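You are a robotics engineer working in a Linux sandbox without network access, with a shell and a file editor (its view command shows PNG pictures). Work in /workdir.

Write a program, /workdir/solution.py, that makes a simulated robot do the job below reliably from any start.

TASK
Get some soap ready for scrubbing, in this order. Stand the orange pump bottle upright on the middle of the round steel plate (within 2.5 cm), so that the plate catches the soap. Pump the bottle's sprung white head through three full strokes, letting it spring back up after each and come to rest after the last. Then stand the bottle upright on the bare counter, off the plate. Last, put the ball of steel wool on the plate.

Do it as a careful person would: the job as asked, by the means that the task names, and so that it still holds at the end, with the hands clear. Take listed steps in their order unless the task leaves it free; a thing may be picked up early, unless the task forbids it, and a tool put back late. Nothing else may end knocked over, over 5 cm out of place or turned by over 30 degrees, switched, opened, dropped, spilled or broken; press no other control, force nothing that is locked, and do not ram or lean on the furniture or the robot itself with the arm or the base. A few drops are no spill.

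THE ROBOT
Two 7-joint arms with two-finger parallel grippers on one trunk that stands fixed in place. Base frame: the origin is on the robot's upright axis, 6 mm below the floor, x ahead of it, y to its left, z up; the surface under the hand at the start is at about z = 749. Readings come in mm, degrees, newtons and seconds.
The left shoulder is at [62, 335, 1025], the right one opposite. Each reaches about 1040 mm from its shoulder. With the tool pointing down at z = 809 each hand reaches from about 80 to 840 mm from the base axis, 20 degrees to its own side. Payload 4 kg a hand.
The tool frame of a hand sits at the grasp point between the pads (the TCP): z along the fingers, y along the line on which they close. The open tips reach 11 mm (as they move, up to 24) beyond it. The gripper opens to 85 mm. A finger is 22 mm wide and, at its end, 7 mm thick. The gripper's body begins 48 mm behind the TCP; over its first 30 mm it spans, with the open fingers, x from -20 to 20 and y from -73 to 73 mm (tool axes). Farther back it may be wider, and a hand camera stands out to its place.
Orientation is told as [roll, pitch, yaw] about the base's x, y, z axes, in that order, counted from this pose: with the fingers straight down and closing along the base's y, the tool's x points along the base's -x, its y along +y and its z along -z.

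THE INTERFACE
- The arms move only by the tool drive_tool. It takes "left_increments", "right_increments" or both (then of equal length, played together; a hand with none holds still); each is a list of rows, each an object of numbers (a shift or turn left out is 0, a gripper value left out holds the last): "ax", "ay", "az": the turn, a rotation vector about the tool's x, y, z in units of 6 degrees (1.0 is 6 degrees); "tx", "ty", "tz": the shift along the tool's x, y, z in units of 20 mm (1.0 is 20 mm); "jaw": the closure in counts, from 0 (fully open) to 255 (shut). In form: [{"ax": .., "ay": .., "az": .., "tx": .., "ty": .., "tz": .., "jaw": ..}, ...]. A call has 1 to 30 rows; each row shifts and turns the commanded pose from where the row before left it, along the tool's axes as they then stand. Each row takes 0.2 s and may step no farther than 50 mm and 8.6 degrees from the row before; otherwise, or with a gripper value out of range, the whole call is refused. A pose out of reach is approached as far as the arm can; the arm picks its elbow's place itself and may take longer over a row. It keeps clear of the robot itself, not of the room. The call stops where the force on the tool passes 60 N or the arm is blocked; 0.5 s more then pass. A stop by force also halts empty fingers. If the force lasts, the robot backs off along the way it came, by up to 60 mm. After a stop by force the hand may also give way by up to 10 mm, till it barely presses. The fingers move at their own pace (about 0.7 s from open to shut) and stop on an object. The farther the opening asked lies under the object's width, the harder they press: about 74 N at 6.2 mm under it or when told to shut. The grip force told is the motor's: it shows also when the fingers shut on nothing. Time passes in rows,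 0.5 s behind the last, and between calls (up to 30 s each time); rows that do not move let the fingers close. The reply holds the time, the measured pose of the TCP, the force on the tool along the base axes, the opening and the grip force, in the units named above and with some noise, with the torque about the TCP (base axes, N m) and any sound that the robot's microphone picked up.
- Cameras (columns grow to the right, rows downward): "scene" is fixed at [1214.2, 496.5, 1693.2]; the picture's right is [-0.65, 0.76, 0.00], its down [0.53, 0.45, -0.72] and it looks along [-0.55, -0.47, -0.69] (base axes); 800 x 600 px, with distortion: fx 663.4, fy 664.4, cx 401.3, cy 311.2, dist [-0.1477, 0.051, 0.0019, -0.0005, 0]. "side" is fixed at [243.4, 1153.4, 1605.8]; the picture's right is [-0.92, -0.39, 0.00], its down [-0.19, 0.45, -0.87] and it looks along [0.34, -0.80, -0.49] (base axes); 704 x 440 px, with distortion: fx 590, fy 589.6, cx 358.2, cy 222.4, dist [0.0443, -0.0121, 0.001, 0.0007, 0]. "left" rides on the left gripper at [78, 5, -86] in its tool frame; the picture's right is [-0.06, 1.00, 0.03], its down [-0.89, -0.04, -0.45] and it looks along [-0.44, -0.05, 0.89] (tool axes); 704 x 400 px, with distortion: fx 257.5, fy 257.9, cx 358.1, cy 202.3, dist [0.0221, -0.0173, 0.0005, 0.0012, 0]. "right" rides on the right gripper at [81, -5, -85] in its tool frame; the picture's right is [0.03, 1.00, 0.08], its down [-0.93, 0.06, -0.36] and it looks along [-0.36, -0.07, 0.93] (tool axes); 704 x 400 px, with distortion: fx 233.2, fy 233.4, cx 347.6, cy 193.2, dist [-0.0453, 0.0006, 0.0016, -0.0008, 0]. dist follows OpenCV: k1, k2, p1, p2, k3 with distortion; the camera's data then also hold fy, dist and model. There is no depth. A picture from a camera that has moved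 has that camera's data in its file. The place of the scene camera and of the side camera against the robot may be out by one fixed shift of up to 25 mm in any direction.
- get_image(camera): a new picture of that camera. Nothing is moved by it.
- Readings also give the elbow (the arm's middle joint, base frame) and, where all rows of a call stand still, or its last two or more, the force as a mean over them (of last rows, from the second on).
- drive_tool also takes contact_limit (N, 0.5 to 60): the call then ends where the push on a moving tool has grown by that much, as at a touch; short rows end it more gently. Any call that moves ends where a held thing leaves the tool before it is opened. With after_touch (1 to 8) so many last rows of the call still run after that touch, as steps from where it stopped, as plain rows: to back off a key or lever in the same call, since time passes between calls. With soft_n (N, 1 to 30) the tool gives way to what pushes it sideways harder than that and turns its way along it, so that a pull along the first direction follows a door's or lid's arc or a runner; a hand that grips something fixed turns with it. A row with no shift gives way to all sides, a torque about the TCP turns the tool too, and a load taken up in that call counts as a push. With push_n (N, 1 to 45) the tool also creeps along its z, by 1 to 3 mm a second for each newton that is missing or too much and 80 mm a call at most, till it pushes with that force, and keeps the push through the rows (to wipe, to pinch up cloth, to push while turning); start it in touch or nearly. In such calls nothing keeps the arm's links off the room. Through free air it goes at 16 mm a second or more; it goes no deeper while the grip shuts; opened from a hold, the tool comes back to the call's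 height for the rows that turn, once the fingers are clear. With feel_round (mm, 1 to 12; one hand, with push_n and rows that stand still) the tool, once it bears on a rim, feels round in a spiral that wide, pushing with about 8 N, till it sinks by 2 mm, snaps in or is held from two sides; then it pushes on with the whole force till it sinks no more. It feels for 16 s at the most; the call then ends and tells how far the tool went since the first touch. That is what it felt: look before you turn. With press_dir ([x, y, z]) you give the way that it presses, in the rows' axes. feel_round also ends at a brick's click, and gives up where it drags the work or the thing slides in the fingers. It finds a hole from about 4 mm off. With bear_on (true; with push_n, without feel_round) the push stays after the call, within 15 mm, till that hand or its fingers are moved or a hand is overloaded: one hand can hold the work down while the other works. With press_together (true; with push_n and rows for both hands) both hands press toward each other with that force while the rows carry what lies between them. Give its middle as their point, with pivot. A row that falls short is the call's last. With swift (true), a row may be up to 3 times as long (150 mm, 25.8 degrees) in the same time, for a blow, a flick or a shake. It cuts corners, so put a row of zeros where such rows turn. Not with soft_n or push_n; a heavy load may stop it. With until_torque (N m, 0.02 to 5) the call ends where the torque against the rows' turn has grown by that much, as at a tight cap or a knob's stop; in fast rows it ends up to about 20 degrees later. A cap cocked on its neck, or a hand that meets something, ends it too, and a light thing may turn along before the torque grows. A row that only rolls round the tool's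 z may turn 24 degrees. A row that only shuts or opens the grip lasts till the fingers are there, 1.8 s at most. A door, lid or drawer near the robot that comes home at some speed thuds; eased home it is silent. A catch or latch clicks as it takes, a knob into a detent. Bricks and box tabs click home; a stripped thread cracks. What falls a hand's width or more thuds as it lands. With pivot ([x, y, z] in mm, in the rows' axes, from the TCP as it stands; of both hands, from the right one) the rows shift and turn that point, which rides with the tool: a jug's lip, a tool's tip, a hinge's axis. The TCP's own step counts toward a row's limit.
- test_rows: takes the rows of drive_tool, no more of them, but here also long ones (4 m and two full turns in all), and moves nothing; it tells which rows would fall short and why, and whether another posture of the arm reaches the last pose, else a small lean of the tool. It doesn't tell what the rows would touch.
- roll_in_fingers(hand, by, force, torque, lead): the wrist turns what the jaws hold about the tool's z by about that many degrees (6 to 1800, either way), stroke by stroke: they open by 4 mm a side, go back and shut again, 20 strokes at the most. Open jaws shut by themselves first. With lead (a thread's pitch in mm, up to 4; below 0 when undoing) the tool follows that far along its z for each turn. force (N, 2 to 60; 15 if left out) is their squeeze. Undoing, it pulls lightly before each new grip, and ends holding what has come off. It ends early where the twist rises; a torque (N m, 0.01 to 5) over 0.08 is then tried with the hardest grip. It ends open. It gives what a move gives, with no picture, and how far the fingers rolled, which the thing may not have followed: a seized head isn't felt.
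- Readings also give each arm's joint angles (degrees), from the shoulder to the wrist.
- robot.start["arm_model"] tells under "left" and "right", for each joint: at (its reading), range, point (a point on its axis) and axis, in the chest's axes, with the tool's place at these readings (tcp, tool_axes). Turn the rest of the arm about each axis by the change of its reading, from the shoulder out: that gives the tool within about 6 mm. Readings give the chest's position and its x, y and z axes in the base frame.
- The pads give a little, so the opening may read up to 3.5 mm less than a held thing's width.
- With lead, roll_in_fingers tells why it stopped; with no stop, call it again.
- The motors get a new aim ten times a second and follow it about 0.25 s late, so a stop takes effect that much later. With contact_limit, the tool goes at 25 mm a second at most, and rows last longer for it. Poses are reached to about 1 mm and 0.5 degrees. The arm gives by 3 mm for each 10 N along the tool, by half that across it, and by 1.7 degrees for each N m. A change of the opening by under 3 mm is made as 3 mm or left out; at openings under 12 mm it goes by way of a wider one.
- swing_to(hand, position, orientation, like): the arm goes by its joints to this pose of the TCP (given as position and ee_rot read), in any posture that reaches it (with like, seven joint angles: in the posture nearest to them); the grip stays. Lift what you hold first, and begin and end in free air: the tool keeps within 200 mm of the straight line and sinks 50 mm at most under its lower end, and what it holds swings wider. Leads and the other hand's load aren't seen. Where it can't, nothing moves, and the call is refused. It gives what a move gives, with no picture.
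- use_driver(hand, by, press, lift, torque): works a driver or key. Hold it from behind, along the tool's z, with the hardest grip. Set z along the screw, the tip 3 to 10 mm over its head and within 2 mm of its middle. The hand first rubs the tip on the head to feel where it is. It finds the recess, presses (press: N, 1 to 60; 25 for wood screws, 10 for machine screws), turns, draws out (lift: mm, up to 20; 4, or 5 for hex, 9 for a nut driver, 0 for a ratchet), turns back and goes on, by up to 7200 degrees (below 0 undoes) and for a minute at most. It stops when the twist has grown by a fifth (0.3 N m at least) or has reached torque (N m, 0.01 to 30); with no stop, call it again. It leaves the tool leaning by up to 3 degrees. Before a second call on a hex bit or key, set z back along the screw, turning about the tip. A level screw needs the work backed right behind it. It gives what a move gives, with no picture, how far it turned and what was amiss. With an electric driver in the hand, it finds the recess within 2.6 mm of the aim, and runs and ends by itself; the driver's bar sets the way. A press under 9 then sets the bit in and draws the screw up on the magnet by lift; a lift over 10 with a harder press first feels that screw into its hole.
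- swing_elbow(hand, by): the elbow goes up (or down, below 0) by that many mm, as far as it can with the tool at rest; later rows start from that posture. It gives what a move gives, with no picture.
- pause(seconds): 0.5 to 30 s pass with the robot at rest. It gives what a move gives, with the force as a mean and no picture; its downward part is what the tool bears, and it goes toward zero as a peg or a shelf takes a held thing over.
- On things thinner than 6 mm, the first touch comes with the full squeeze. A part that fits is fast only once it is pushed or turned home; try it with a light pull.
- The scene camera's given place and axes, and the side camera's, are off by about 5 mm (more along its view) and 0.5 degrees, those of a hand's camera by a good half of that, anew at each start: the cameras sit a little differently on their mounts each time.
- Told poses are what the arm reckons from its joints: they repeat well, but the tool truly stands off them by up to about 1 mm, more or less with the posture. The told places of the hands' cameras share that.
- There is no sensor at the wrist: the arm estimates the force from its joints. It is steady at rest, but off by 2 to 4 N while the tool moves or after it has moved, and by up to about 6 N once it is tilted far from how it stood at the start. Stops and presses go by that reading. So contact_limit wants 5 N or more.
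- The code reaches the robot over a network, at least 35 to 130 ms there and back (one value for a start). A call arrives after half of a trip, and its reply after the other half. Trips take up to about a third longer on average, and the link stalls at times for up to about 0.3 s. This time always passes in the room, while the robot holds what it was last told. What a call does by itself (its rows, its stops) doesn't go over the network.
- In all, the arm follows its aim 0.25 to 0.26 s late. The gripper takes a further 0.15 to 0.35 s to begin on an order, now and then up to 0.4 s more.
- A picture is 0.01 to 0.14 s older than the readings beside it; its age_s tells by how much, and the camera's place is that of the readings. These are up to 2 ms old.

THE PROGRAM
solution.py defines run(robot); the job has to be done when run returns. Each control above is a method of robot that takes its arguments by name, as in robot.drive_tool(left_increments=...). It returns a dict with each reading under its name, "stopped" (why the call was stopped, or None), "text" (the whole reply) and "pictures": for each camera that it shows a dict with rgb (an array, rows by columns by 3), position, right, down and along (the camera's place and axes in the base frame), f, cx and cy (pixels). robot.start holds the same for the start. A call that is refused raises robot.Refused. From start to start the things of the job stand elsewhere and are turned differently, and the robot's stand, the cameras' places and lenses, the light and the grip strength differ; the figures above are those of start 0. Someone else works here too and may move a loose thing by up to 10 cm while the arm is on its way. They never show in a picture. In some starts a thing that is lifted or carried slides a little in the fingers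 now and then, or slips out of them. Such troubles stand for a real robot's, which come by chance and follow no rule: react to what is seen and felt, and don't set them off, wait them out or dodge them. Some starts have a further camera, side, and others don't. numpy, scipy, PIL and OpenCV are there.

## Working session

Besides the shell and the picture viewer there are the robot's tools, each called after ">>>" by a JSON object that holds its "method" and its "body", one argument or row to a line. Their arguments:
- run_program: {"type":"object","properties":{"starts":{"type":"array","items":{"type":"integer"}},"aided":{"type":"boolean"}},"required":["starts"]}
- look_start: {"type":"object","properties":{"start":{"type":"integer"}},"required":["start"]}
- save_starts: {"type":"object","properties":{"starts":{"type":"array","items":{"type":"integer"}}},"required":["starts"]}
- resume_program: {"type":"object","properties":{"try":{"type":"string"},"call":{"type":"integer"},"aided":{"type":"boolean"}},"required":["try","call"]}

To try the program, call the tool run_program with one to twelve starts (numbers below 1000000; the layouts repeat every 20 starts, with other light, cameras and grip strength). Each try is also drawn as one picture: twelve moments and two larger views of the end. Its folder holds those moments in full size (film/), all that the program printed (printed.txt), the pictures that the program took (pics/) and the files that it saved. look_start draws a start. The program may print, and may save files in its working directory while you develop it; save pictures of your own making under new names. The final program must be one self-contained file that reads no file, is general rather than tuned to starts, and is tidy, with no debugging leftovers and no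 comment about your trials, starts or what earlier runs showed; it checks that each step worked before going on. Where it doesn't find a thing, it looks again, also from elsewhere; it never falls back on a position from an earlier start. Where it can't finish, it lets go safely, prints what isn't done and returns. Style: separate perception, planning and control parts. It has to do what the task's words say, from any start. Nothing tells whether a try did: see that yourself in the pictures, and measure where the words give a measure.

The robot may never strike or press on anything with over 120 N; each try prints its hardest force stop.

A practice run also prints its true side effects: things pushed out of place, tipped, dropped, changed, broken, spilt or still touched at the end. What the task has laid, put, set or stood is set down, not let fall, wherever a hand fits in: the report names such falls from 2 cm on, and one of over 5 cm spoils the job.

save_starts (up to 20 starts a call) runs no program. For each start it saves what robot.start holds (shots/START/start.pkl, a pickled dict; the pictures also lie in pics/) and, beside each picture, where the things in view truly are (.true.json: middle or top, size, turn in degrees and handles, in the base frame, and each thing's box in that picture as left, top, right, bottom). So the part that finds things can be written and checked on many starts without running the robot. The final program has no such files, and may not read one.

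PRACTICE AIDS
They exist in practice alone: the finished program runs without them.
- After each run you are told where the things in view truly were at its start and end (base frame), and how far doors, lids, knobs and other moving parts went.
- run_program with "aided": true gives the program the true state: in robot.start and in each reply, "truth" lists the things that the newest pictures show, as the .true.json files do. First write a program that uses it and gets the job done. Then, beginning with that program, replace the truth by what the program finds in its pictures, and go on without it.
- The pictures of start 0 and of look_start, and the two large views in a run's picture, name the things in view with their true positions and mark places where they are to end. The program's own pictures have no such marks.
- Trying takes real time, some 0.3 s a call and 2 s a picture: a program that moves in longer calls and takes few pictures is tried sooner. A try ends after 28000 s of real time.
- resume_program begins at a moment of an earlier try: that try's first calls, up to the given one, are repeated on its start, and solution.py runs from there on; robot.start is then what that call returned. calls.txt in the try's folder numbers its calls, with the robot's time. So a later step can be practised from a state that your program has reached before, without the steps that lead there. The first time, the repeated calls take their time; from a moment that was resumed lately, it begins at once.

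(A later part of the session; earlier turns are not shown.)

```bash
cd /workdir && cat src/7_link.py src/debug.py build.sh
```

```text
# ---------------------------------------------------------------------------------------------
# Control
# ---------------------------------------------------------------------------------------------

def rows_through(positions, rotations, pace):
    """The rows of drive_tool that lead through some poses at up to so many mm a row."""
    rows = []
    for shift, rotation, onward in zip(np.diff(positions, axis=0), rotations, rotations[1:]):
        twist = Rotation.from_matrix(rotation.T @ onward).as_rotvec(degrees=True)
        count = int(np.ceil(max(np.linalg.norm(shift) / pace, np.linalg.norm(twist) / 6, 1)))
        for row in range(count):
            axes = rotation @ Rotation.from_rotvec(twist * row / count, degrees=True).as_matrix()
            amounts = np.r_[shift @ axes / 20, twist / 6] / count
            rows.append(dict(zip(("tx", "ty", "tz", "ax", "ay", "az"), amounts.tolist())))
    return rows


class Link:
    """The robot's controls, with its newest readings."""

    def __init__(self, robot):
        self.robot, self.readings = robot, dict(robot.start)

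    def call(self, control, **arguments):
        """Give an order and tell whether it ran to its end."""
        reply = getattr(self.robot, control)(**arguments)
        self.readings.update(reply)
        return not reply.get("stopped")

    def pose(self, hand):
        return tool_pose(self.readings, hand)

    def joints(self, hand):
        return np.radians(self.readings[hand + "_joint angles"])

    def width(self, hand):
        return self.readings[hand + "_width"]

    def squeeze(self, hand):
        return self.readings[hand + "_grip_force"]

    def upward_force(self, hand):
        return self.readings[hand + "_force"][2]

    def view(self, camera):
        self.call("get_image", camera=camera)
        return View(camera, self.readings["pictures"][camera], self.readings)

    def drive(self, hand, rows, **options):
        return all(self.call("drive_tool", **{hand + "_increments": rows[first:first + 30]}, **options)
                   for first in range(0, len(rows), 30))

    def follow(self, hand, positions, rotations, pace, **options):
        """Move through some poses and tell whether the hand arrived."""
        position, rotation = self.pose(hand)
        rows = rows_through([position, *positions], [rotation, *rotations], pace)
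        return self.drive(hand, rows, **options) and np.linalg.norm(self.pose(hand)[0] - positions[-1]) < 5

    def shift(self, hand, offset, pace, **options):
        position, rotation = self.pose(hand)
        return self.drive(hand, rows_through([position, position + offset], [rotation] * 2, pace), **options)

    def set_jaws(self, hand, opening):
        self.drive(hand, [{"jaw": round(255 * (1 - opening / OPEN))}, {}, {}])

    def swing(self, hand, position, rotation, joints):
        orientation = Rotation.from_matrix(rotation @ TOOL_DOWN).as_euler("xyz", degrees=True)
        return self.call("swing_to", hand=hand, position=position.tolist(), orientation=orientation.tolist(),
                         like=np.degrees(joints).tolist())




# ================================ DEV ONLY ================================
import pickle, time, traceback
class Spy:
    def __init__(s, r):
        s.r = r; s.start = r.start; s.Refused = r.Refused; s.T = {}; s.n = 0; s.st = {}; s.tag = 'start'; s.up(r.start)
        for c, p in r.start['pictures'].items(): s.save(c, p)
    def up(s, rep):
        s.st.update({k: v for k, v in rep.items() if k not in ('pictures', 'truth')})
        for t in rep.get('truth') or []: s.T[t['name']] = t
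    def save(s, c, p):
        p = dict(p); p['rgb'] = cv2.imencode('.png', np.array(p['rgb'], np.uint8))[1]; s.n += 1
        sc = JOB[0].scene if JOB else None
        est = {k: dict(vars(v)) for k, v in vars(sc).items() if v is not None and k != 'clutter'} if sc else {}
        pickle.dump(dict(cam=c, pic=p, st=dict(s.st), T=dict(s.T), est=est, tag=[f.name for f in traceback.extract_stack() if hasattr(Job, f.name)]), open(f'v{s.n:03d}.pkl', 'wb'))
    def __getattr__(s, name):
        def f(**k):
            try: rep = getattr(s.r, name)(**k)
            except s.Refused as e: log('REFUSED', name, str(e)[:150]); raise
            s.up(rep)
            if name == 'get_image': s.save(k['camera'], rep['pictures'][k['camera']])
            h = k.get('hand') or k.get('camera') or ('left' if 'left_increments' in k else 'right')
            if name == 'swing_to':
                d = np.abs(np.array(k['like']) - rep[h + '_joint angles']).max()
                if d > 8: log('LIKE off', h, np.round(k['like']), rep[h + '_joint angles'])
            if name == 'drive_tool': log('  drv', h[0], len(k[h + '_increments']), *[s.st[h + '_' + x] for x in ('position', 'force', 'width', 'grip_force')], s.T.get('hand wash pump', {}).get('now'), s.T.get('hand wash bottle', {}).get('tilt'))
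            if rep.get('stopped'): log('STOPPED', name, rep['stopped'][:110])
            return rep
        return f
JOB = []; SPY = []; Counter.foot = property(lambda s: s.middle)
def log(*a):
    with open('log.txt', 'a') as F, np.printoptions(precision=1, suppress=True, linewidth=200): print(f"{SPY[0].st['t']:.0f} v{SPY[0].n}" if SPY else '', *a, file=F)
def true_scene():
    t = SPY[0].T; c = t['utility counter']; sc = c['size'][1] / 978; z = c['top'][2]; b = t['hand wash bottle']
    S = Scene(Counter(np.array(c['top']), c['yaw'] - 270, 1030 * sc, 431 * sc), Bottle(np.array([*b['centre'][:2], b['foot_top_z'][0]]), turn(UP, b['yaw'] - 90), sc, sc))
    if 'steel side plate' in t: S.plate = Plate(np.array([*t['steel side plate']['centre'][:2], z]), 83 * sc, 14.3 * sc)
    if 'steel scourer' in t: S.wool = Wool(S.resting(np.array(t['steel scourer']['centre'])), 33.5 * sc, 32 * sc)
    return S
def _wrap(owner, name, show):
    f = owner[name] if isinstance(owner, dict) else getattr(owner, name)
    def g(*a, **k):
        t = time.process_time(); r = f(*a, **k); log(name, *show(r, *a), f'({time.process_time() - t:.1f}s)'); return r
    owner.__setitem__(name, g) if isinstance(owner, dict) else setattr(owner, name, g)
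def _thing(r, name):
    if r is None: return [name, 'NONE']
    t = getattr(true_scene(), name, None) if SPY[0].T else None
    return [name, r.foot, round(r.yaw)] + (['LYING', r.axes[:, 2]] if name == 'bottle' and not r.upright else []) + (['err', r.foot - t.foot, round((r.yaw - t.yaw + 180) % 360 - 180) * (name != 'wool')] if t else [])
_reach = lambda r, *a: [r.hand, 'tilt', round(np.degrees(np.arccos(min(1, -r.rotation[2, 2])))), 'cost', round(r.cost, 1), 'span', round(r.span), np.degrees(r.joints).round()]
[_wrap(globals(), f, lambda r, v, s, n: _thing(r, n) + ['q', (100 * np.array(DEBUG[n])).round()]) for f in ('find_again', 'track')]; _wrap(globals(), 'find_held_bottle', lambda r, v, b, *a: _thing(r, 'bottle') + ['slid', r.foot - b.foot, 'tilt', np.degrees(np.linalg.norm(r.righting())).round()])
for n in ('first_sight', 'survey_scene'): _wrap(globals(), n, lambda r, *a: sum([['\n   '] + _thing(getattr(r, k), k) for k in ('counter', 'bottle', 'plate', 'wool', 'carton') if getattr(r, k)], [round(r.bottle.scale, 3)]) if r else ['NONE'])
_wrap(Scene, 'lift', lambda r, s, h: [round(h, 1)] + _thing(s.counter, 'counter'))
for n in ('pick', 'press', 'viewpoint', 'probe'): _wrap(Planner, n, _reach)
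_wrap(Planner, 'carry', lambda r, *a: [r.feet[-1], 'turn', round(bearing(r.turns[-1][:, 0])), 'cost', round(r.cost, 1)])
for n in ('press', 'lower', 'holds'): _wrap(Job, n, lambda r, *a: ['->', r])
_run, _init = run, Job.__init__
def _i(s, r): _init(s, r); JOB.append(s)
Job.__init__ = _i
SURVEY_ONLY = False
if SURVEY_ONLY:
    def _stop(s): raise Failure('survey only')
    Job.stand_bottle_on_plate = _stop; Job.clear_hands = lambda s: None
#HOOK
def run(robot):
    JOB.clear(); SPY.clear(); SPY.append(Spy(robot)); _run(SPY[0])
#!/bin/bash
cd /workdir; cat src/[0-9]*.py > sol.py
if [ "$1" = dev ]; then cat sol.py src/debug.py > solution.py; elif [ "$1" = final ]; then cp sol.py solution.py; fi
```

```bash
cd /workdir && cat src/5_arm.py src/6_plan.py
```

```text
# ---------------------------------------------------------------------------------------------
# Planning
# ---------------------------------------------------------------------------------------------

def shortfall(value, wanted, step):
    """A cost that is zero where a value is as large as wanted and one where it is a step short."""
    return (np.maximum(wanted - value, 0) / step) ** 2


def hand_spheres(width):
    """Spheres (x, y, z, radius) that cover the hand in its own frame; the first six are the pads."""
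    gap, tip = width / 2, tip_reach(width)
    paired = ((6, gap + 3, tip - 6, 6), (-6, gap + 3, tip - 6, 6), (0, gap + 3, tip - 28, 12),
              (0, gap + 12, tip - 52, 19), (0, 43 + gap / 4, -65, 20), (55, 25, -147, 30))
    single = [(82, 0, -99, 30), (-45, 0, -100, 22)] + [(0, 0, -z, 41) for z in range(88, 280, 42)]
    return np.array([(x, side * y, z, radius) for x, y, z, radius in paired for side in (-1, 1)] + single)


class Arm:
    """One arm's kinematics. Its methods work on stacks of postures, in radians."""

    def __init__(self, hand, start):
        model = start["arm_model"][hand]
        chest, axes = np.array(start["chest position"], float), np.array(start["chest axes"], float)
        self.zero = np.radians(model["at"])
        self.lowest, self.highest = np.radians(model["range"]).T
        self.points = chest + np.vstack([model["point"], model["tcp"]]) @ axes
        self.axes = unit(np.array(model["axis"]) @ axes)
        self.tool = Rotation.from_matrix((np.array(model["tool_axes"]) @ axes).T).as_matrix()
        self.shoulder = self.points[1]
        position, rotation = tool_pose(start, hand)
        camera = View(hand, start["pictures"][hand], start)
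        self.eye = (camera.origin - position) @ rotation
        self.gaze = unit(camera.axes[2] - 0.2 * camera.axes[1]) @ rotation

    def chain(self, joints):
        """The places of the joints and the TCP, the joints' axes and the tool's rotation."""
        rotation = np.broadcast_to(np.eye(3), joints.shape[:-1] + (3, 3))
        points, axes = [np.broadcast_to(self.points[0], joints.shape[:-1] + (3,))], []
        for axis, link, angle in zip(self.axes, np.diff(self.points, axis=0), np.moveaxis(joints - self.zero, -1, 0)):
            cross, angle = np.cross(np.eye(3), axis), angle[..., None, None]
            axes.append(rotation @ axis)
            rotation = rotation @ (np.eye(3) + np.sin(angle) * cross + (1 - np.cos(angle)) * (cross @ cross))
            points.append(points[-1] + rotation @ link)
        return np.stack(points, axis=-2), np.stack(axes, axis=-2), rotation @ self.tool

    def pose(self, joints):
        points, _, rotation = self.chain(joints)
        return points[..., -1, :], rotation

    def solve(self, positions, rotations, joints, rounds):
        """Move postures the least way toward poses, as the robot does; also tell which arrive."""
        for _ in range(rounds):
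            points, axes, tool = self.chain(joints)
            twist = Rotation.from_matrix(rotations @ tool.swapaxes(1, 2)).as_rotvec()
            error = np.c_[positions - points[:, -1], 300 * twist]
            effect = np.concatenate([np.cross(axes, points[:, -1:] - points[:, :-1]), 300 * axes], axis=2)
            step = (effect @ np.linalg.solve(effect.swapaxes(1, 2) @ effect + 100 * np.eye(6), error[..., None]))[..., 0]
            joints = joints + step / np.maximum(1, np.abs(step).max(axis=1, keepdims=True) / 0.35)
        return joints, np.linalg.norm(error, axis=1) < 3

    def postures(self, positions, rotations, lean):
        """Elbow-up postures for poses, the elbow leaning to one side by about so many radians."""
        wrist = positions - np.linalg.norm(self.points[-1] - self.points[5]) * rotations[..., 2] - self.shoulder
        joints = np.outer(lean, (1, 0, -1.4, 0, 0, 0, 0)) + np.radians((0, 35, 0, 75, 0, 55, 0))
        joints[:, 0] += self.axes[0, 2] * np.arctan2(wrist[:, 1], wrist[:, 0])
        roll = self.pose(joints)[1].swapaxes(1, 2) @ rotations
        joints[:, 6] = np.arctan2(roll[:, 1, 0] - roll[:, 0, 1], roll[:, 0, 0] + roll[:, 1, 1])
        return (self.solve(positions, rotations, joints, 12)[0] + np.pi) % (2 * np.pi) - np.pi

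    def rests(self):
        """Postures with the hand drawn up near the shoulder."""
        return np.radians([(swivel, *fold) for swivel in (-60, -30, 0, 30, 55)
                           for fold in ((0, 0, 75, 0, 100, 0), (-15, 0, 85, 0, 105, 0), (-10, 0, 62, 0, 108, 0))])

    def spheres(self, joints, width):
        """Centres and radii of spheres that cover the hand, the forearm and the upper arm, in this order."""
        points, _, rotation = self.chain(joints)
        hand = hand_spheres(width)
        shares = np.array([(0, 0, 4), (0, 1, 3), (0, 2, 2), (0, 3, 1), (0, 4, 0), (1, 3, 0), (2, 2, 0), (3, 1, 0)]) / 4
        centres = [points[..., -1:, :] + hand[:, :3] @ rotation.swapaxes(-1, -2), shares @ points[..., (1, 3, 5), :]]
        return np.concatenate(centres, axis=-2), np.r_[hand[:, 3], 65, 58, 58, 62, 85, 68, 62, 62]

    def strain(self, joints):
        """A cost for coming near the joints' stops or a straight wrist."""
        room = np.degrees(np.minimum(joints - self.lowest, self.highest - joints)).min(axis=-1)
        cost = shortfall(room, 22, 8) + shortfall(np.abs(np.degrees(joints[..., 5])), 18, 6)
        return np.where(room > 3, cost, np.inf)


@dataclass
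class Reach:
    """One way to bring a hand to a pose: along the tool's axis, from a posture that stands off it."""
    position: np.ndarray
    rotation: np.ndarray
    cost: float
    opening: float = 0.0
    span: float = 0.0
    hand: str = None
    joints: np.ndarray = None
    onward: tuple = ()

    def moved(self, before, after):
        """The same reach for a thing that has moved a little."""
        change = turn(UP, after.yaw - before.yaw)
        return replace(self, position=after.foot + change @ (self.position - before.foot), rotation=change @ self.rotation)


@dataclass
class Route:
    """A carried thing's way: the places of its foot, and how far it has turned at each."""
    feet: np.ndarray
    turns: np.ndarray
    cost: float

    def poses(self, offset, rotation):
        """The tool's poses, from its offset to the foot and its rotation at the start."""
        return self.feet + self.turns @ offset, self.turns @ rotation


def leaning(heading, tilt, roll=0.0):
    """The tool pointing down and tilted toward a heading; without roll, its camera is on the far side."""
    return turn(UP, heading) @ turn(ACROSS, -tilt) @ turn(UP, 180 + roll) @ TOOL_DOWN


def bottle_grips(bottle):
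    """Grips on two flat faces of the pump's head, clear above the neck."""
    height = max((HEAD_BOTTOM + HEAD_TOP) / 2, BOTTLE_HEIGHTS[-1] + 35 / bottle.scale)
    across = (0, 2.0, 0.0, 62.0, HEAD_WIDTH)
    lengthwise = (90, (HEAD_BACK + HEAD_FRONT) / 2, 6.0, OPEN, HEAD_FRONT - HEAD_BACK)
    return [Reach(bottle.point((ahead, 0, height)), bottle.axes @ leaning(heading, tilt, roll),
                  cost + (tilt / 35) ** 2, opening, span * bottle.scale)
            for heading, ahead, cost, opening, span in (across, lengthwise)
            for tilt in range(-50, 51, 10) for roll in (0, 180)]


def fallen_grips(bottle):
    """Grips round the lying body or, for tight places, round the neck, unless the nozzle would catch in the hand."""
    body = (68, 0, range(0, 61, 15), 0.0, OPEN, 2 * bottle.radius)
    neck = (BOTTLE_HEIGHTS[-1], 9, (0, 10, 20), 15.0, 52.0, 2 * BOTTLE_RADII[-1] * bottle.girth)
    grips = []
    for height, short, tilts, cost, opening, span in (body, neck):
        for tilt, bank, roll in itertools.product(tilts, range(-45, 46, 15), (0, 180)):
            rotation = turn(bottle.axes[:, 2], bank) @ leaning(bottle.yaw + 180, tilt, roll)
            if not short or bottle.axes[:, 0] @ rotation[:, 2] > -0.5:
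                grips.append(Reach(bottle.point((0, 0, height)) - short * rotation[:, 2], rotation,
                                   cost + ((tilt - 35) / 25) ** 2 + (bank / 15) ** 2, opening, span))
    return grips


def wool_grips(wool):
    """Grips round the wool with both finger tips just off the surface under it."""
    span = WOOL_SQUEEZE * 2 * wool.radius
    return [Reach(wool.foot + UP * (tip_reach(span) * np.cos(np.radians(tilt)) + 11 * np.sin(np.radians(abs(tilt))) + 3),
                  leaning(heading, tilt), (tilt / 35) ** 2, OPEN, span)
            for heading in range(0, 360, 15) for tilt in (-30, -15, 0, 15, 30, 40, 50, 60, 66)]


def tip_touches(point):
    """Poses in which the lowest part of the shut finger tips just meets a point from above."""
    touches = []
    for heading, tilt in itertools.product(range(0, 360, 20), (-20, 0, 15, 25, 35, 45)):
        rotation = leaning(heading, tilt)
        touches.append(Reach(point - rotation @ (-9 * np.sign(tilt), 0, tip_reach(0)), rotation, (tilt / 22) ** 2))
    return touches


class Planner:
    """Chooses motions that keep the arms clear of the scene and of each other."""

    def __init__(self, arms, scene, joints, widths):
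        self.arms, self.scene, self.joints, self.widths = arms, scene, joints, widths

    def clearance(self, hand, joints, width, touching=()):
        """The least distance of an arm from the scene and the trunk; the pads may touch the things named."""
        centres, radii = self.arms[hand].spheres(joints, width)
        gaps = np.concatenate([self.scene.distance(centres[..., :6, :], touching) + 8,
                               self.scene.distance(centres[..., 6:, :])], axis=-1) - radii
        left, right = (self.arms[side].points[0] for side in HANDS)
        far = centres[..., :-4, :]
        trunk = [outside(apart(far, arm.shoulder) - 60, far[..., 2] - arm.shoulder[2] - 60) for arm in self.arms.values()]
        trunk.append(box_distance(far, right - (250, 100, 100), left + (80, 100, 0)))
        return np.minimum(gaps.min(axis=-1), (np.min(trunk, axis=0) - radii[:-4]).min(axis=-1))

    def arm_gap(self, hand, joints, other_joints):
        """For each posture of one arm, its least distance from some postures of the other."""
        centres, radii = self.arms[hand].spheres(joints, OPEN)
        gaps = [np.linalg.norm(centres[..., None, :] - others, axis=-1) - radii - radii[:, None]
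                for others in self.arms[other_hand(hand)].spheres(np.atleast_2d(other_joints), OPEN)[0]]
        return np.min(gaps, axis=(0, -1, -2))

    def follow(self, hand, joints, positions, rotations, width, touching):
        """Lead each of some postures through its own row of poses; give the costs and the postures passed."""
        arm, cost, passed = self.arms[hand], np.zeros(len(joints)), []
        for step in range(positions.shape[1]):
            joints, alive = joints.copy(), np.flatnonzero(np.isfinite(cost))
            passed.append(joints)
            if len(alive):
                joints[alive], arrived = arm.solve(positions[alive, step], rotations[alive, step], joints[alive], 5)
                gap = self.clearance(hand, joints[alive], width, touching)
                here = arm.strain(joints[alive]) + shortfall(gap, 32, 8)
                cost[alive] = np.where(arrived & (gap > 2), np.maximum(cost[alive], here), np.inf)
        return cost, np.stack(passed, axis=1)

    def reaches(self, options, standoff, touching=()):
        """Those options that an arm can carry out, each with its hand and posture, the cheapest first."""
        found = []
        for hand, opening in itertools.product(HANDS, {option.opening for option in options}):
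            arm, now = self.arms[hand], self.joints[hand]
            chosen = [option for option in options if option.opening == opening and option.hand in (None, hand)]
            leans, chosen = np.repeat((0, -0.5, 0.5, np.nan), len(chosen)), chosen * 4
            rotations = np.array([option.rotation for option in chosen])
            positions = np.array([[option.position - back * option.rotation[:, 2] for back in np.linspace(standoff, 0, 3)]
                                  for option in chosen])
            joints = arm.postures(positions[:, 0], rotations, np.nan_to_num(leans))
            kept = np.isnan(leans)
            joints[kept] = arm.solve(positions[kept, 0], rotations[kept], np.tile(now, (kept.sum(), 1)), 6)[0]
            costs = self.follow(hand, joints, positions, np.stack([rotations] * 3, axis=1), opening, touching)[0]
            costs += np.tanh(2 * np.linalg.norm(joints - now, axis=1)) + 0.3 * (joints[:, 2] ** 2 + joints[:, 4] ** 2)
            costs += shortfall(apart(positions[:, -1], self.arms[other_hand(hand)].shoulder), 520, 100)
            costs[np.linalg.norm(arm.pose(joints)[0] - positions[:, 0], axis=1) > 3] = np.inf
            found += [replace(option, cost=option.cost + cost, hand=hand, joints=posture)
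                      for option, cost, posture in zip(chosen, costs, joints) if np.isfinite(cost)]
        return sorted(found, key=lambda reach: reach.cost)

    def viewpoint(self, target, distance):
        """A pose from which a hand's camera looks down on a place, its picture lying along the counter."""
        options = []
        for (hand, arm), tilt, roll in itertools.product(self.arms.items(), range(0, 76, 15), range(-90, 91, 15)):
            rotation = leaning(bearing(target - arm.shoulder), tilt, roll)
            gaze = rotation @ arm.gaze
            askew = rotation[:, 1] @ turn(UP, self.scene.counter.yaw)
            options += [Reach(target - farther * distance * gaze - rotation @ arm.eye, rotation,
                              12 * (1 + gaze[2]) + 6 * (1 - askew[0] ** 2) + 8 * farther, hand=hand)
                        for farther in (1, 1.2, 1.5)]
        return cheapest(self.reaches(options, 0), "no hand can look there")

    def press(self):
        options = tip_touches(self.scene.bottle.point((2, 0, HEAD_TOP)))
        return cheapest(self.reaches(options, PRESS_STANDOFF, ("bottle",)), "the pump is out of reach")

    def probe(self):
        """A way to feel the counter at a bare place near the plate."""
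        grid = self.scene.counter.grid(10)
        room = np.minimum(self.scene.distance(grid + UP, ("counter",)), self.scene.counter.inset(grid))
        places = peaks(-shortfall(room, 60, 5) - apart(grid, self.scene.plate.foot) / 100, grid, 3, 80)
        options = [option for place, _ in places for option in tip_touches(place)]
        return cheapest(self.reaches(options, PRESS_STANDOFF, ("counter",)), "the counter is out of reach")

    def routes(self, name, goal):
        """For each amount of turning, the best way for a thing to a goal: low, short and over the counter."""
        thing, routes = getattr(self.scene, name), []
        start = self.scene.resting(thing.foot)
        along, aloft = np.r_[0, np.linspace(0, 1, 7), 1], np.r_[0, np.ones(7), 0]
        aside = np.cross(UP, goal - start) / max(apart(goal, start), 150)
        shapes = np.array(list(itertools.product((0, -50, 50, -100, 100, -170, 170), (CARRY_HEIGHT, 75))))
        feet = np.array([start + np.outer(along, goal - start) + np.outer(4 * along * (1 - along), bow * aside)
                         + np.outer(aloft, lift * UP) for bow, lift in shapes])
        detour = np.abs(shapes[:, 0]) / 120 + (shapes[:, 1] - CARRY_HEIGHT) / 12
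        detour += shortfall(self.scene.counter.inset(feet[:, 2:-2]), 55, 20).max(axis=1)
        for angle in range(-150, 151, 25):
            turns = turn(UP, angle * along) @ Rotation.from_rotvec(np.outer(along, thing.righting())).as_matrix()
            offsets = (thing.extremes() - thing.foot) @ turns.swapaxes(1, 2)
            raised = feet - np.outer(offsets[..., 2].min(axis=1), UP)
            gaps = self.scene.distance((raised[:, :, None] + offsets)[:, 2:-1], (name, "counter")).min(axis=2)
            costs = detour + shortfall(gaps, 22, 6).sum(axis=1) + (angle / 110) ** 2
            routes.append(Route(raised[np.argmin(costs)], turns, costs.min()))
        return routes

    def carries(self, name, grips, goals):
        """The grips from which a thing can be carried to a goal and left there, each with its route."""
        foot, found = getattr(self.scene, name).foot, []
        if name == "bottle" and self.scene.bottle.fallen:
            goals = goals + [(place, cost + 10) for place, cost in self.bare_places()]
        routes = [replace(route, cost=route.cost + cost) for goal, cost in goals for route in self.routes(name, goal)]
        for grip in grips:
            arm = self.arms[grip.hand]
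            positions, rotations = map(np.array, zip(*(route.poses(grip.position - foot, grip.rotation) for route in routes)))
            positions = np.concatenate([positions[:, 1:], positions[:, -1:] - STANDOFF * rotations[:, -1:, :, 2]], axis=1)
            rotations = np.concatenate([rotations[:, 1:], rotations[:, -1:]], axis=1)
            joints = arm.solve(grip.position, grip.rotation, grip.joints[None], 8)[0].repeat(len(routes), axis=0)
            costs, passed = self.follow(grip.hand, joints, positions, rotations, grip.opening, (name, "counter", "plate"))
            found += [(grip.cost + route.cost + cost, replace(grip, onward=tuple(postures)), route)
                      for route, cost, postures in zip(routes, costs, passed) if np.isfinite(cost)]
        return [item[1:] for item in sorted(found, key=lambda item: item[0])]

    def pick(self, name, goals):
        thing = getattr(self.scene, name)
        options = (wool_grips if name == "wool" else fallen_grips if thing.fallen else bottle_grips)(thing)
        grips = self.reaches(options, STANDOFF, (name, "counter") + ("plate",) * (name == "bottle"))
        distinct = {(grip.hand, grip.rotation.tobytes()): grip for grip in reversed(grips)}
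        grips = sorted(distinct.values(), key=lambda grip: grip.cost)[:60]
        return cheapest(self.carries(name, grips, goals), f"no arm can take the {name} to its place")[0]

    def carry(self, name, grip, goals):
        held = replace(grip, joints=self.joints[grip.hand])
        return cheapest(self.carries(name, [held], goals), f"the arm cannot carry the {name} to its place")[1]

    def plate_middle(self):
        return [(self.scene.resting(self.scene.plate.foot), 0.0)]

    def bare_places(self):
        """Some places for the bottle, with their costs: on bare counter and out of the wool's way."""
        scene, counter = self.scene, self.scene.counter
        grid = counter.grid(10).reshape(-1, 3)
        room = np.minimum(scene.distance(grid + 5 * UP, ("bottle", "counter")), counter.inset(grid) - 15) - scene.bottle.radius
        ends = np.array([scene.wool.foot, scene.plate.foot])
        shoulder = min((arm.shoulder for arm in self.arms.values()), key=lambda point: apart(point, ends).max())
        wrists = ends + 130 * unit((shoulder - ends) * (1, 1, 0))
        aside = np.min([from_segment(grid, *line) for line in (ends, wrists, *zip(ends, wrists))], axis=0)
        headroom = scene.distance(grid + UP * HEAD_TOP * scene.bottle.scale, ("bottle",))
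        costs = shortfall(room, 50, 10) + shortfall(aside, 170, 35) + shortfall(headroom, 110, 20)
        costs = np.where(room > 10, costs + apart(grid, scene.bottle.foot) / 150, np.inf)
        places = [(place, -value) for place, value in peaks(-costs, grid, 5, 80)]
        if not places:
            raise Failure("there is no bare place for the bottle")
        return places

    def path(self, hand, goal, mind_other=True):
        """Postures that lead an arm to a goal by straight swings, beginning with its present one."""
        arm, ends = self.arms[hand], np.array([self.joints[hand], goal])
        positions, rotations = arm.pose(ends)
        inward = unit((arm.shoulder - positions) * (1, 1, 0))
        drawn = [arm.solve(positions + up * UP + back * inward, rotations, ends, 8)[0] for up, back in ((90, 70), (200, 110))]
        nodes = np.clip(np.vstack([ends, *drawn, arm.rests()]), arm.lowest + 0.02, arm.highest - 0.02)
        first, second = np.triu_indices(len(nodes), 1)
        sweeps = np.linspace(nodes[first], nodes[second], 14, axis=1)
        gaps = self.clearance(hand, sweeps, self.widths[hand])
        if mind_other:
            gaps = np.minimum(gaps, self.arm_gap(hand, sweeps, self.joints[other_hand(hand)]))
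        lengths = np.linalg.norm((nodes[first] - nodes[second]) * (1, 1, 1, 1, 0.6, 0.6, 0.4), axis=1)
        graph = np.zeros((len(nodes),) * 2)
        usable = gaps.min(axis=1) > min(0, gaps[0, 0] - 3)
        graph[first, second] = usable * (0.3 + lengths * (1 + shortfall(gaps, 50, 10).mean(axis=1)))
        before, order = dijkstra(graph, directed=False, indices=1, return_predecessors=True)[1], [0]
        while order[-1] != 1:
            order.append(before[order[-1]])
            if order[-1] < 0:
                raise Failure(f"the {hand} arm has no clear way")
        return nodes[order]

    def retreat(self, hand, other_postures):
        """A path to the resting posture that is best out of the way of some postures of the other arm."""
        rests = self.arms[hand].rests()
        costs = shortfall(self.clearance(hand, rests, OPEN), 80, 15) + np.linalg.norm(rests - self.joints[hand], axis=1)
        for rest in rests[np.argsort(costs + shortfall(self.arm_gap(hand, rests, other_postures), 160, 30))[:5]]:
            with suppress(Failure):
                return self.path(hand, rest)
        return self.joints[hand][None]

    def make_way(self, reach):
        """A path that takes the other arm out of the way of a reach; it stays if it is clear already."""
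        path, other = self.path(reach.hand, reach.joints, mind_other=False), other_hand(reach.hand)
        end = self.arms[reach.hand].solve(reach.position, reach.rotation, reach.joints[None], 8)[0]
        swept = np.vstack([*np.linspace(path[:-1], path[1:], 6)[1:], end, *reach.onward])
        return self.joints[other][None] if self.arm_gap(other, self.joints[other], swept) > 70 else self.retreat(other, swept)


def other_hand(hand):
    return HANDS[1 - HANDS.index(hand)]


def cheapest(choices, complaint):
    if not choices:
        raise Failure(complaint)
    return choices[0]
```

```bash
cd /workdir && cat src/1_view.py src/2_bottle.py
```

```text
# ---------------------------------------------------------------------------------------------
# Perception
# ---------------------------------------------------------------------------------------------

def tool_pose(readings, hand):
    angles = Rotation.from_euler("xyz", readings[hand + "_ee_rot"], degrees=True)
    return np.array(readings[hand + "_position"], float), angles.as_matrix() @ TOOL_DOWN


class View:
    """A picture with its camera's geometry and a mask of what its own fingers leave visible."""

    def __init__(self, camera, picture, readings):
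        self.on_hand = camera in HANDS
        self.rgb = np.asarray(picture["rgb"], np.uint8)
        self.origin = np.array(picture["position"], float)
        self.axes = Rotation.from_matrix([picture["right"], picture["down"], picture["along"]]).as_matrix()
        self.focal = np.array([picture["f"], picture.get("fy", picture["f"])], float)
        self.centre = np.array([picture["cx"], picture["cy"]], float)
        self.distortion = np.array(picture.get("dist", [0] * 5), float)
        self.visible = np.ones(self.rgb.shape[:2], np.uint8)
        if self.on_hand:
            self._mask_fingers(*tool_pose(readings, camera), readings[camera + "_width"])

    def _mask_fingers(self, position, rotation, width):
        tip, gap = tip_reach(width), width / 2
        parts = ((11, ((gap, tip), (gap + 8, tip), (gap, tip - 45), (gap + 10, tip - 45))),
                 (19, ((gap, tip - 42), (gap + 28, tip - 40), (75, -66), (3, -66))),
                 (22, ((0, -48), (30, -48), (0, -66), (40, -66))))
        for (half, outline), side in itertools.product(parts, (-1, 1)):
            corners = np.array([(x, side * y, z) for y, z in outline for x in (-half, half)])
            pixels = self.project(position + corners @ rotation.T).astype(np.int32)
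            cv2.fillConvexPoly(self.visible, cv2.convexHull(pixels), 0)
        self.visible = cv2.erode(self.visible, round_kernel(11)) | (self.orange > 0.8)

    def project(self, points):
        local = (points - self.origin) @ self.axes.T
        flat = np.clip(local[..., :2] / np.maximum(local[..., 2:], 1e-3), -5, 5)
        x, y = flat[..., 0], flat[..., 1]
        k1, k2, p1, p2, k3 = self.distortion
        r2 = np.minimum(x * x + y * y, 1.3 * np.sum((self.centre / self.focal) ** 2))
        radial = 1 + r2 * (k1 + r2 * (k2 + r2 * k3))
        bent = np.stack([x * radial + 2 * p1 * x * y + p2 * (r2 + 2 * x * x),
                         y * radial + 2 * p2 * x * y + p1 * (r2 + 2 * y * y)], axis=-1)
        return bent * self.focal + self.centre

    def rays(self, pixels):
        bent = (np.reshape(pixels, (-1, 1, 2)) - self.centre) / self.focal
        flat = cv2.undistortPointsIter(bent, np.eye(3), self.distortion, None, None, (3, 40, 1e-7))[:, 0]
        return unit(np.c_[flat, np.ones(len(flat))] @ self.axes)

    def sample(self, image, points):
        """The values of an image of this view at a two-dimensional array of points."""
        pixels = self.project(points).astype(np.float32)
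        return cv2.remap(image.astype(np.float32), pixels[..., 0], pixels[..., 1], cv2.INTER_LINEAR)

    def sees(self, points):
        return self.sample(self.visible, points) > 0.99

    def free_of(self, things):
        """A mask of the pixels that none of some things covers."""
        mask = np.ones_like(self.visible)
        for _, points in itertools.chain(*(thing.solids(self.origin) for thing in things if thing)):
            cv2.fillConvexPoly(mask, cv2.convexHull(self.project(points).astype(np.int32)), 0)
        return cv2.erode(mask, round_kernel(4))

    @cached_property
    def orange(self):
        """How orange each pixel is, from 0 to 1; glare makes orange paler and yellower."""
        hue, saturation, value = cv2.split(cv2.cvtColor(blur(self.rgb, 0.7) / 255, cv2.COLOR_RGB2HSV))
        glare = ramp(value, 0.82, 0.97)
        off_hue = np.abs((hue - 11 - 4 * glare + 180) % 360 - 180) - 5 * glare
        return ramp(off_hue, 23, 15) * ramp(saturation + 0.09 * glare, 0.21, 0.39) * ramp(value, 0.1, 0.2)


class Window:
    """A square piece of a view round a place, in which the outlines of solids are scored."""

    def __init__(self, view, middle, half, cell, evidence):
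        along = unit(middle - view.origin)
        right = unit(np.cross(view.axes[1], along))
        self.origin, self.axes = view.origin, np.array([right, np.cross(along, right), along])
        self.zoom, self.centre = np.linalg.norm(middle - view.origin) / cell, int(half // cell)
        grid = middle + plane_grid(0, half, half, cell) @ self.axes
        self.visible = view.sees(grid).astype(np.float32)
        self.gains = [gain * self.visible for gain in evidence(view, grid)]
        self.weight = cell ** 2 * (1.0 if view.on_hand else 0.2)

    def masks(self, thing):
        canvas = np.zeros(self.visible.shape, np.uint8)
        for colour, points in thing.solids(self.origin):
            local = (points - self.origin) @ self.axes.T
            pixels = local[:, :2] / np.maximum(local[:, 2:], 10) * self.zoom + self.centre
            cv2.fillConvexPoly(canvas, cv2.convexHull((16 * pixels).astype(np.int32)), colour + 1, shift=4)
        return [canvas == colour + 1 for colour in range(len(self.gains))]


def score(windows, thing):
    return sum(window.weight * float(gain[mask].sum())
               for window in windows for gain, mask in zip(window.gains, window.masks(thing)))


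def agreement(windows, thing):
    """The mean gain over what is visible of a thing's first colour."""
    masks = [(window, window.masks(thing)[0]) for window in windows]
    return (sum(window.weight * window.gains[0][mask].sum() for window, mask in masks)
            / (sum(window.weight * window.visible[mask].sum() for window, mask in masks) + 100))


def climb(merit, steps):
    """The nearby changes, of about the sizes given, that make a merit largest."""
    steps = np.array(steps, float)
    options = {"initial_simplex": np.vstack([np.zeros(len(steps)), np.eye(len(steps))]), "xatol": 0.03, "fatol": np.inf}
    return steps * minimize(lambda change: -merit(change * steps), 0 * steps, method="Nelder-Mead", options=options).x


def ramp(value, none, full):
    return np.clip((value - none) / (full - none), 0, 1)


def round_kernel(radius):
    return cv2.getStructuringElement(cv2.MORPH_ELLIPSE, (2 * int(radius) + 1,) * 2)


def blur(image, sigma):
    return cv2.GaussianBlur(image.astype(np.float32), (0, 0), sigma)


def cell_size(grid):
    return np.linalg.norm(grid[0, 1] - grid[0, 0])


def patch_middles(mask, count):
    """The middles of the largest connected patches of a mask."""
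    closed = cv2.morphologyEx(mask.astype(np.uint8), cv2.MORPH_CLOSE, round_kernel(4))
    _, _, stats, middles = cv2.connectedComponentsWithStats(closed)
    areas = stats[1:, cv2.CC_STAT_AREA]
    return [middles[1 + index] for index in np.argsort(-areas)[:count] if areas[index] > 50]


def peaks(values, grid, count, spacing):
    """The places of the highest values, no two of them close together, each with its value."""
    values, grid, found = np.array(values, float).ravel(), grid.reshape(-1, 3), []
    while len(found) < count and np.isfinite(values.max()):
        found.append((grid[np.argmax(values)], values.max()))
        values[apart(grid, found[-1][0]) < spacing] = -np.inf
    return found


def bottle_evidence(view, grid):
    """The gains for showing the body, the head and the label at each point."""
    orange, pale = view.sample(view.orange, grid), view.sample(view.rgb.min(axis=2), grid)
    pale /= np.percentile(pale, 99.5) + 1
    return [2 * orange - 1, 1.6 * ramp(pale, 0.62, 0.85) * (1 - orange) - 0.8, 0.6 * ramp(pale, 0.4, 0.7) - 0.7 * orange - 0.3]


def bottle_windows(views, bottle, cell=1.0):
    return [Window(view, bottle.point((0, 0, 85)), 125 * bottle.scale, cell, bottle_evidence) for view in views]


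def best_yaw(windows, bottle, trust):
    """The bottle with its nozzle turned to where it fits best; each degree of turning costs some trust."""
    turned = {angle: bottle.moved(bottle.foot, turn(UP, angle)) for angle in range(-180, 180, 15)}
    return turned[max(turned, key=lambda angle: score(windows, turned[angle]) - trust * min(abs(angle), 60))]


def size_bottle(views, guess):
    """Fit an upright bottle's place, height and size to several views."""
    def changed(by):
        return Bottle(guess.foot + by[:3] - 80 * by[3] * UP, turn(UP, guess.yaw + by[5]), guess.scale + by[3], guess.girth + by[4])

    def merit(bottle):
        return score(windows, bottle) - 1e5 * (bottle.girth - bottle.scale) ** 2

    for step in (10, 4, 2):
        windows = bottle_windows(views, guess)
        guess = best_yaw(windows, guess, 1)
        guess = changed(climb(lambda by: merit(changed(by)), step * np.array([1, 1, 1, 0.01, 0.01, 1.5])))
    return guess


def prominence(views, bottle):
    """How much more orange the bottle's place is than its surroundings."""
    windows = bottle_windows(views, bottle, 3.0)
    bottle = best_yaw(windows, bottle, 0)
    return agreement(windows, bottle) - agreement(windows, replace(bottle, girth=2.5 * bottle.girth))


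def find_bottle(views, lowest, highest):
    """Find an upright bottle of unknown size, its foot between two heights, where orange patches agree."""
    sights = [(view.origin, view.rays(middle)[0]) for view in views for middle in patch_middles(view.orange > 0.8, 4)]
    feet = []
    for (first, ray_a), (second, ray_b) in itertools.combinations(sights, 2):
        depths = np.linalg.lstsq(np.c_[ray_a, -ray_b], second - first, rcond=None)[0]
        a, b = first + depths[0] * ray_a, second + depths[1] * ray_b
        foot = (a + b) / 2 - 58 * UP
        meet = np.linalg.norm(first - second) > 80 and depths.min() > 80 and np.linalg.norm(a - b) < 60
        if meet and lowest < foot[2] < highest and foot[0] > 0 and all(np.linalg.norm(foot - old) > 15 for old in feet):
            feet.append(foot)
    guesses = [Bottle(foot, np.eye(3), 1.05, 1.05) for foot in feet]
    for guess in sorted(guesses, key=lambda guess: -prominence(views, guess))[:3]:
        bottle = size_bottle(views, guess)
        witnesses = sum(agreement([window], bottle) > 0.3 for window in bottle_windows(views, bottle))
        if witnesses > 1 and 0.75 < bottle.scale < 1.35 and abs(bottle.girth - bottle.scale) < 0.2:
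            return bottle
    return None


def orange_places(views, scene, grid, height):
    """The places on a grid over which the views show most orange at a height."""
    spread = 0.6 * scene.bottle.radius / cell_size(grid)
    return [place for place, _ in peaks(blur(sum(view.sample(view.orange, grid + height * UP) for view in views), spread),
                                        grid, 2, 45)]


def slide_bottle(views, scene, guess):
    """Slide and turn the bottle over what it rests on till it fits the views."""
    def changed(by):
        foot = guess.foot + (*by[:2], 0)
        return guess.moved(scene.resting(foot) if guess.upright else foot, turn(UP, by[2]))

    if guess.upright:
        guess = replace(guess, axes=turn(UP, guess.yaw))
    windows = bottle_windows(views, guess)
    for step in (8, 3):
        guess = best_yaw(windows, guess, 10) if guess.upright else guess
        guess = changed(climb(lambda by: score(windows, changed(by)) - 5 * abs(by[2]), (step, step, 1.5 * step)))
    return guess


def tilt_bottle(views, scene, guess):
    """Fit the bottle in any attitude, with its lowest point about on the counter."""
    def changed(by):
        return guess.swung(guess.point((0, 0, 70)), by[3:], by[:3])

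    def merit(bottle):
        return score(windows, bottle) - 4 * (bottle.extremes()[:, 2].min() - scene.counter.middle[2] - 2) ** 2

    windows = bottle_windows(views, guess, 1.5)
    for step in (9, 4):
        guess = changed(climb(lambda by: merit(changed(by)), [step] * 6))
    return guess


def lay_bottle(views, scene, place, heading):
    """Fit the bottle lying at a place with about a given heading, trying all sides that it may lie on."""
    bottle, middle = scene.bottle, place + scene.bottle.radius * UP
    attitudes = [turn(UP, heading + off) @ turn(ACROSS, 90) @ turn(UP, roll)
                 for off in range(-36, 37, 18) for roll in range(0, 360, 30)]
    windows = [Window(view, middle, 150 * bottle.scale, 2.0, bottle_evidence) for view in views]
    for _ in range(2):
        guesses = [replace(bottle, foot=middle - 55 * bottle.scale * axes[:, 2], axes=axes) for axes in attitudes]
        bottle = tilt_bottle(views, scene, max(guesses, key=lambda guess: score(windows, guess)))
        middle = bottle.point((0, 0, 55))
    return bottle


def best_bottle(views, fits):
    """The fit that explains most of the views, upright in doubt, if they show mostly orange where its body is."""
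    def merit(fit):
        return sum(score([window], fit) / window.zoom ** 2 for window in bottle_windows(views, fit)) * (1 + 0.1 * fit.upright)

    bottle = max(fits, key=merit)
    DEBUG["bottle"] = agreement(bottle_windows(views, bottle), bottle)
    return bottle if agreement(bottle_windows(views, bottle), bottle) > 0 else None


def find_known_bottle(views, grid, scene):
    """Find the bottle, whose size is known, anywhere on a grid: standing, leaning on something or lying."""
    def propped(fit):
        return not fit.upright and scene.distance(fit.extremes(), ("bottle", "counter")).min() < 12

    known = scene.bottle
    standing = [slide_bottle(views, scene, replace(known, foot=scene.resting(place), axes=np.eye(3)))
                for place in orange_places(views, scene, grid, 60 * known.scale)]
    tilted = [tilt_bottle(views, scene, fit) for fit in standing]
    lying = [lay_bottle(views, scene, place, heading)
             for place in orange_places(views, scene, grid, known.radius) for heading in range(0, 360, 90)]
    return best_bottle(views, [*standing, *filter(propped, tilted), *(fit for fit in lying if fit.fallen)])


def find_held_bottle(view, bottle, position, rotation):
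    """The bottle as it hangs in the fingers of a tool, where it may have slid and swung."""
    def changed(by):
        return bottle.swung(position, by[3] * rotation[:, 1], by[:3])

    windows = bottle_windows([view], bottle)
    return changed(climb(lambda by: score(windows, changed(by)) - by ** 2 @ (2, 2, 2, 0.6), (4, 4, -6, 8)))
```

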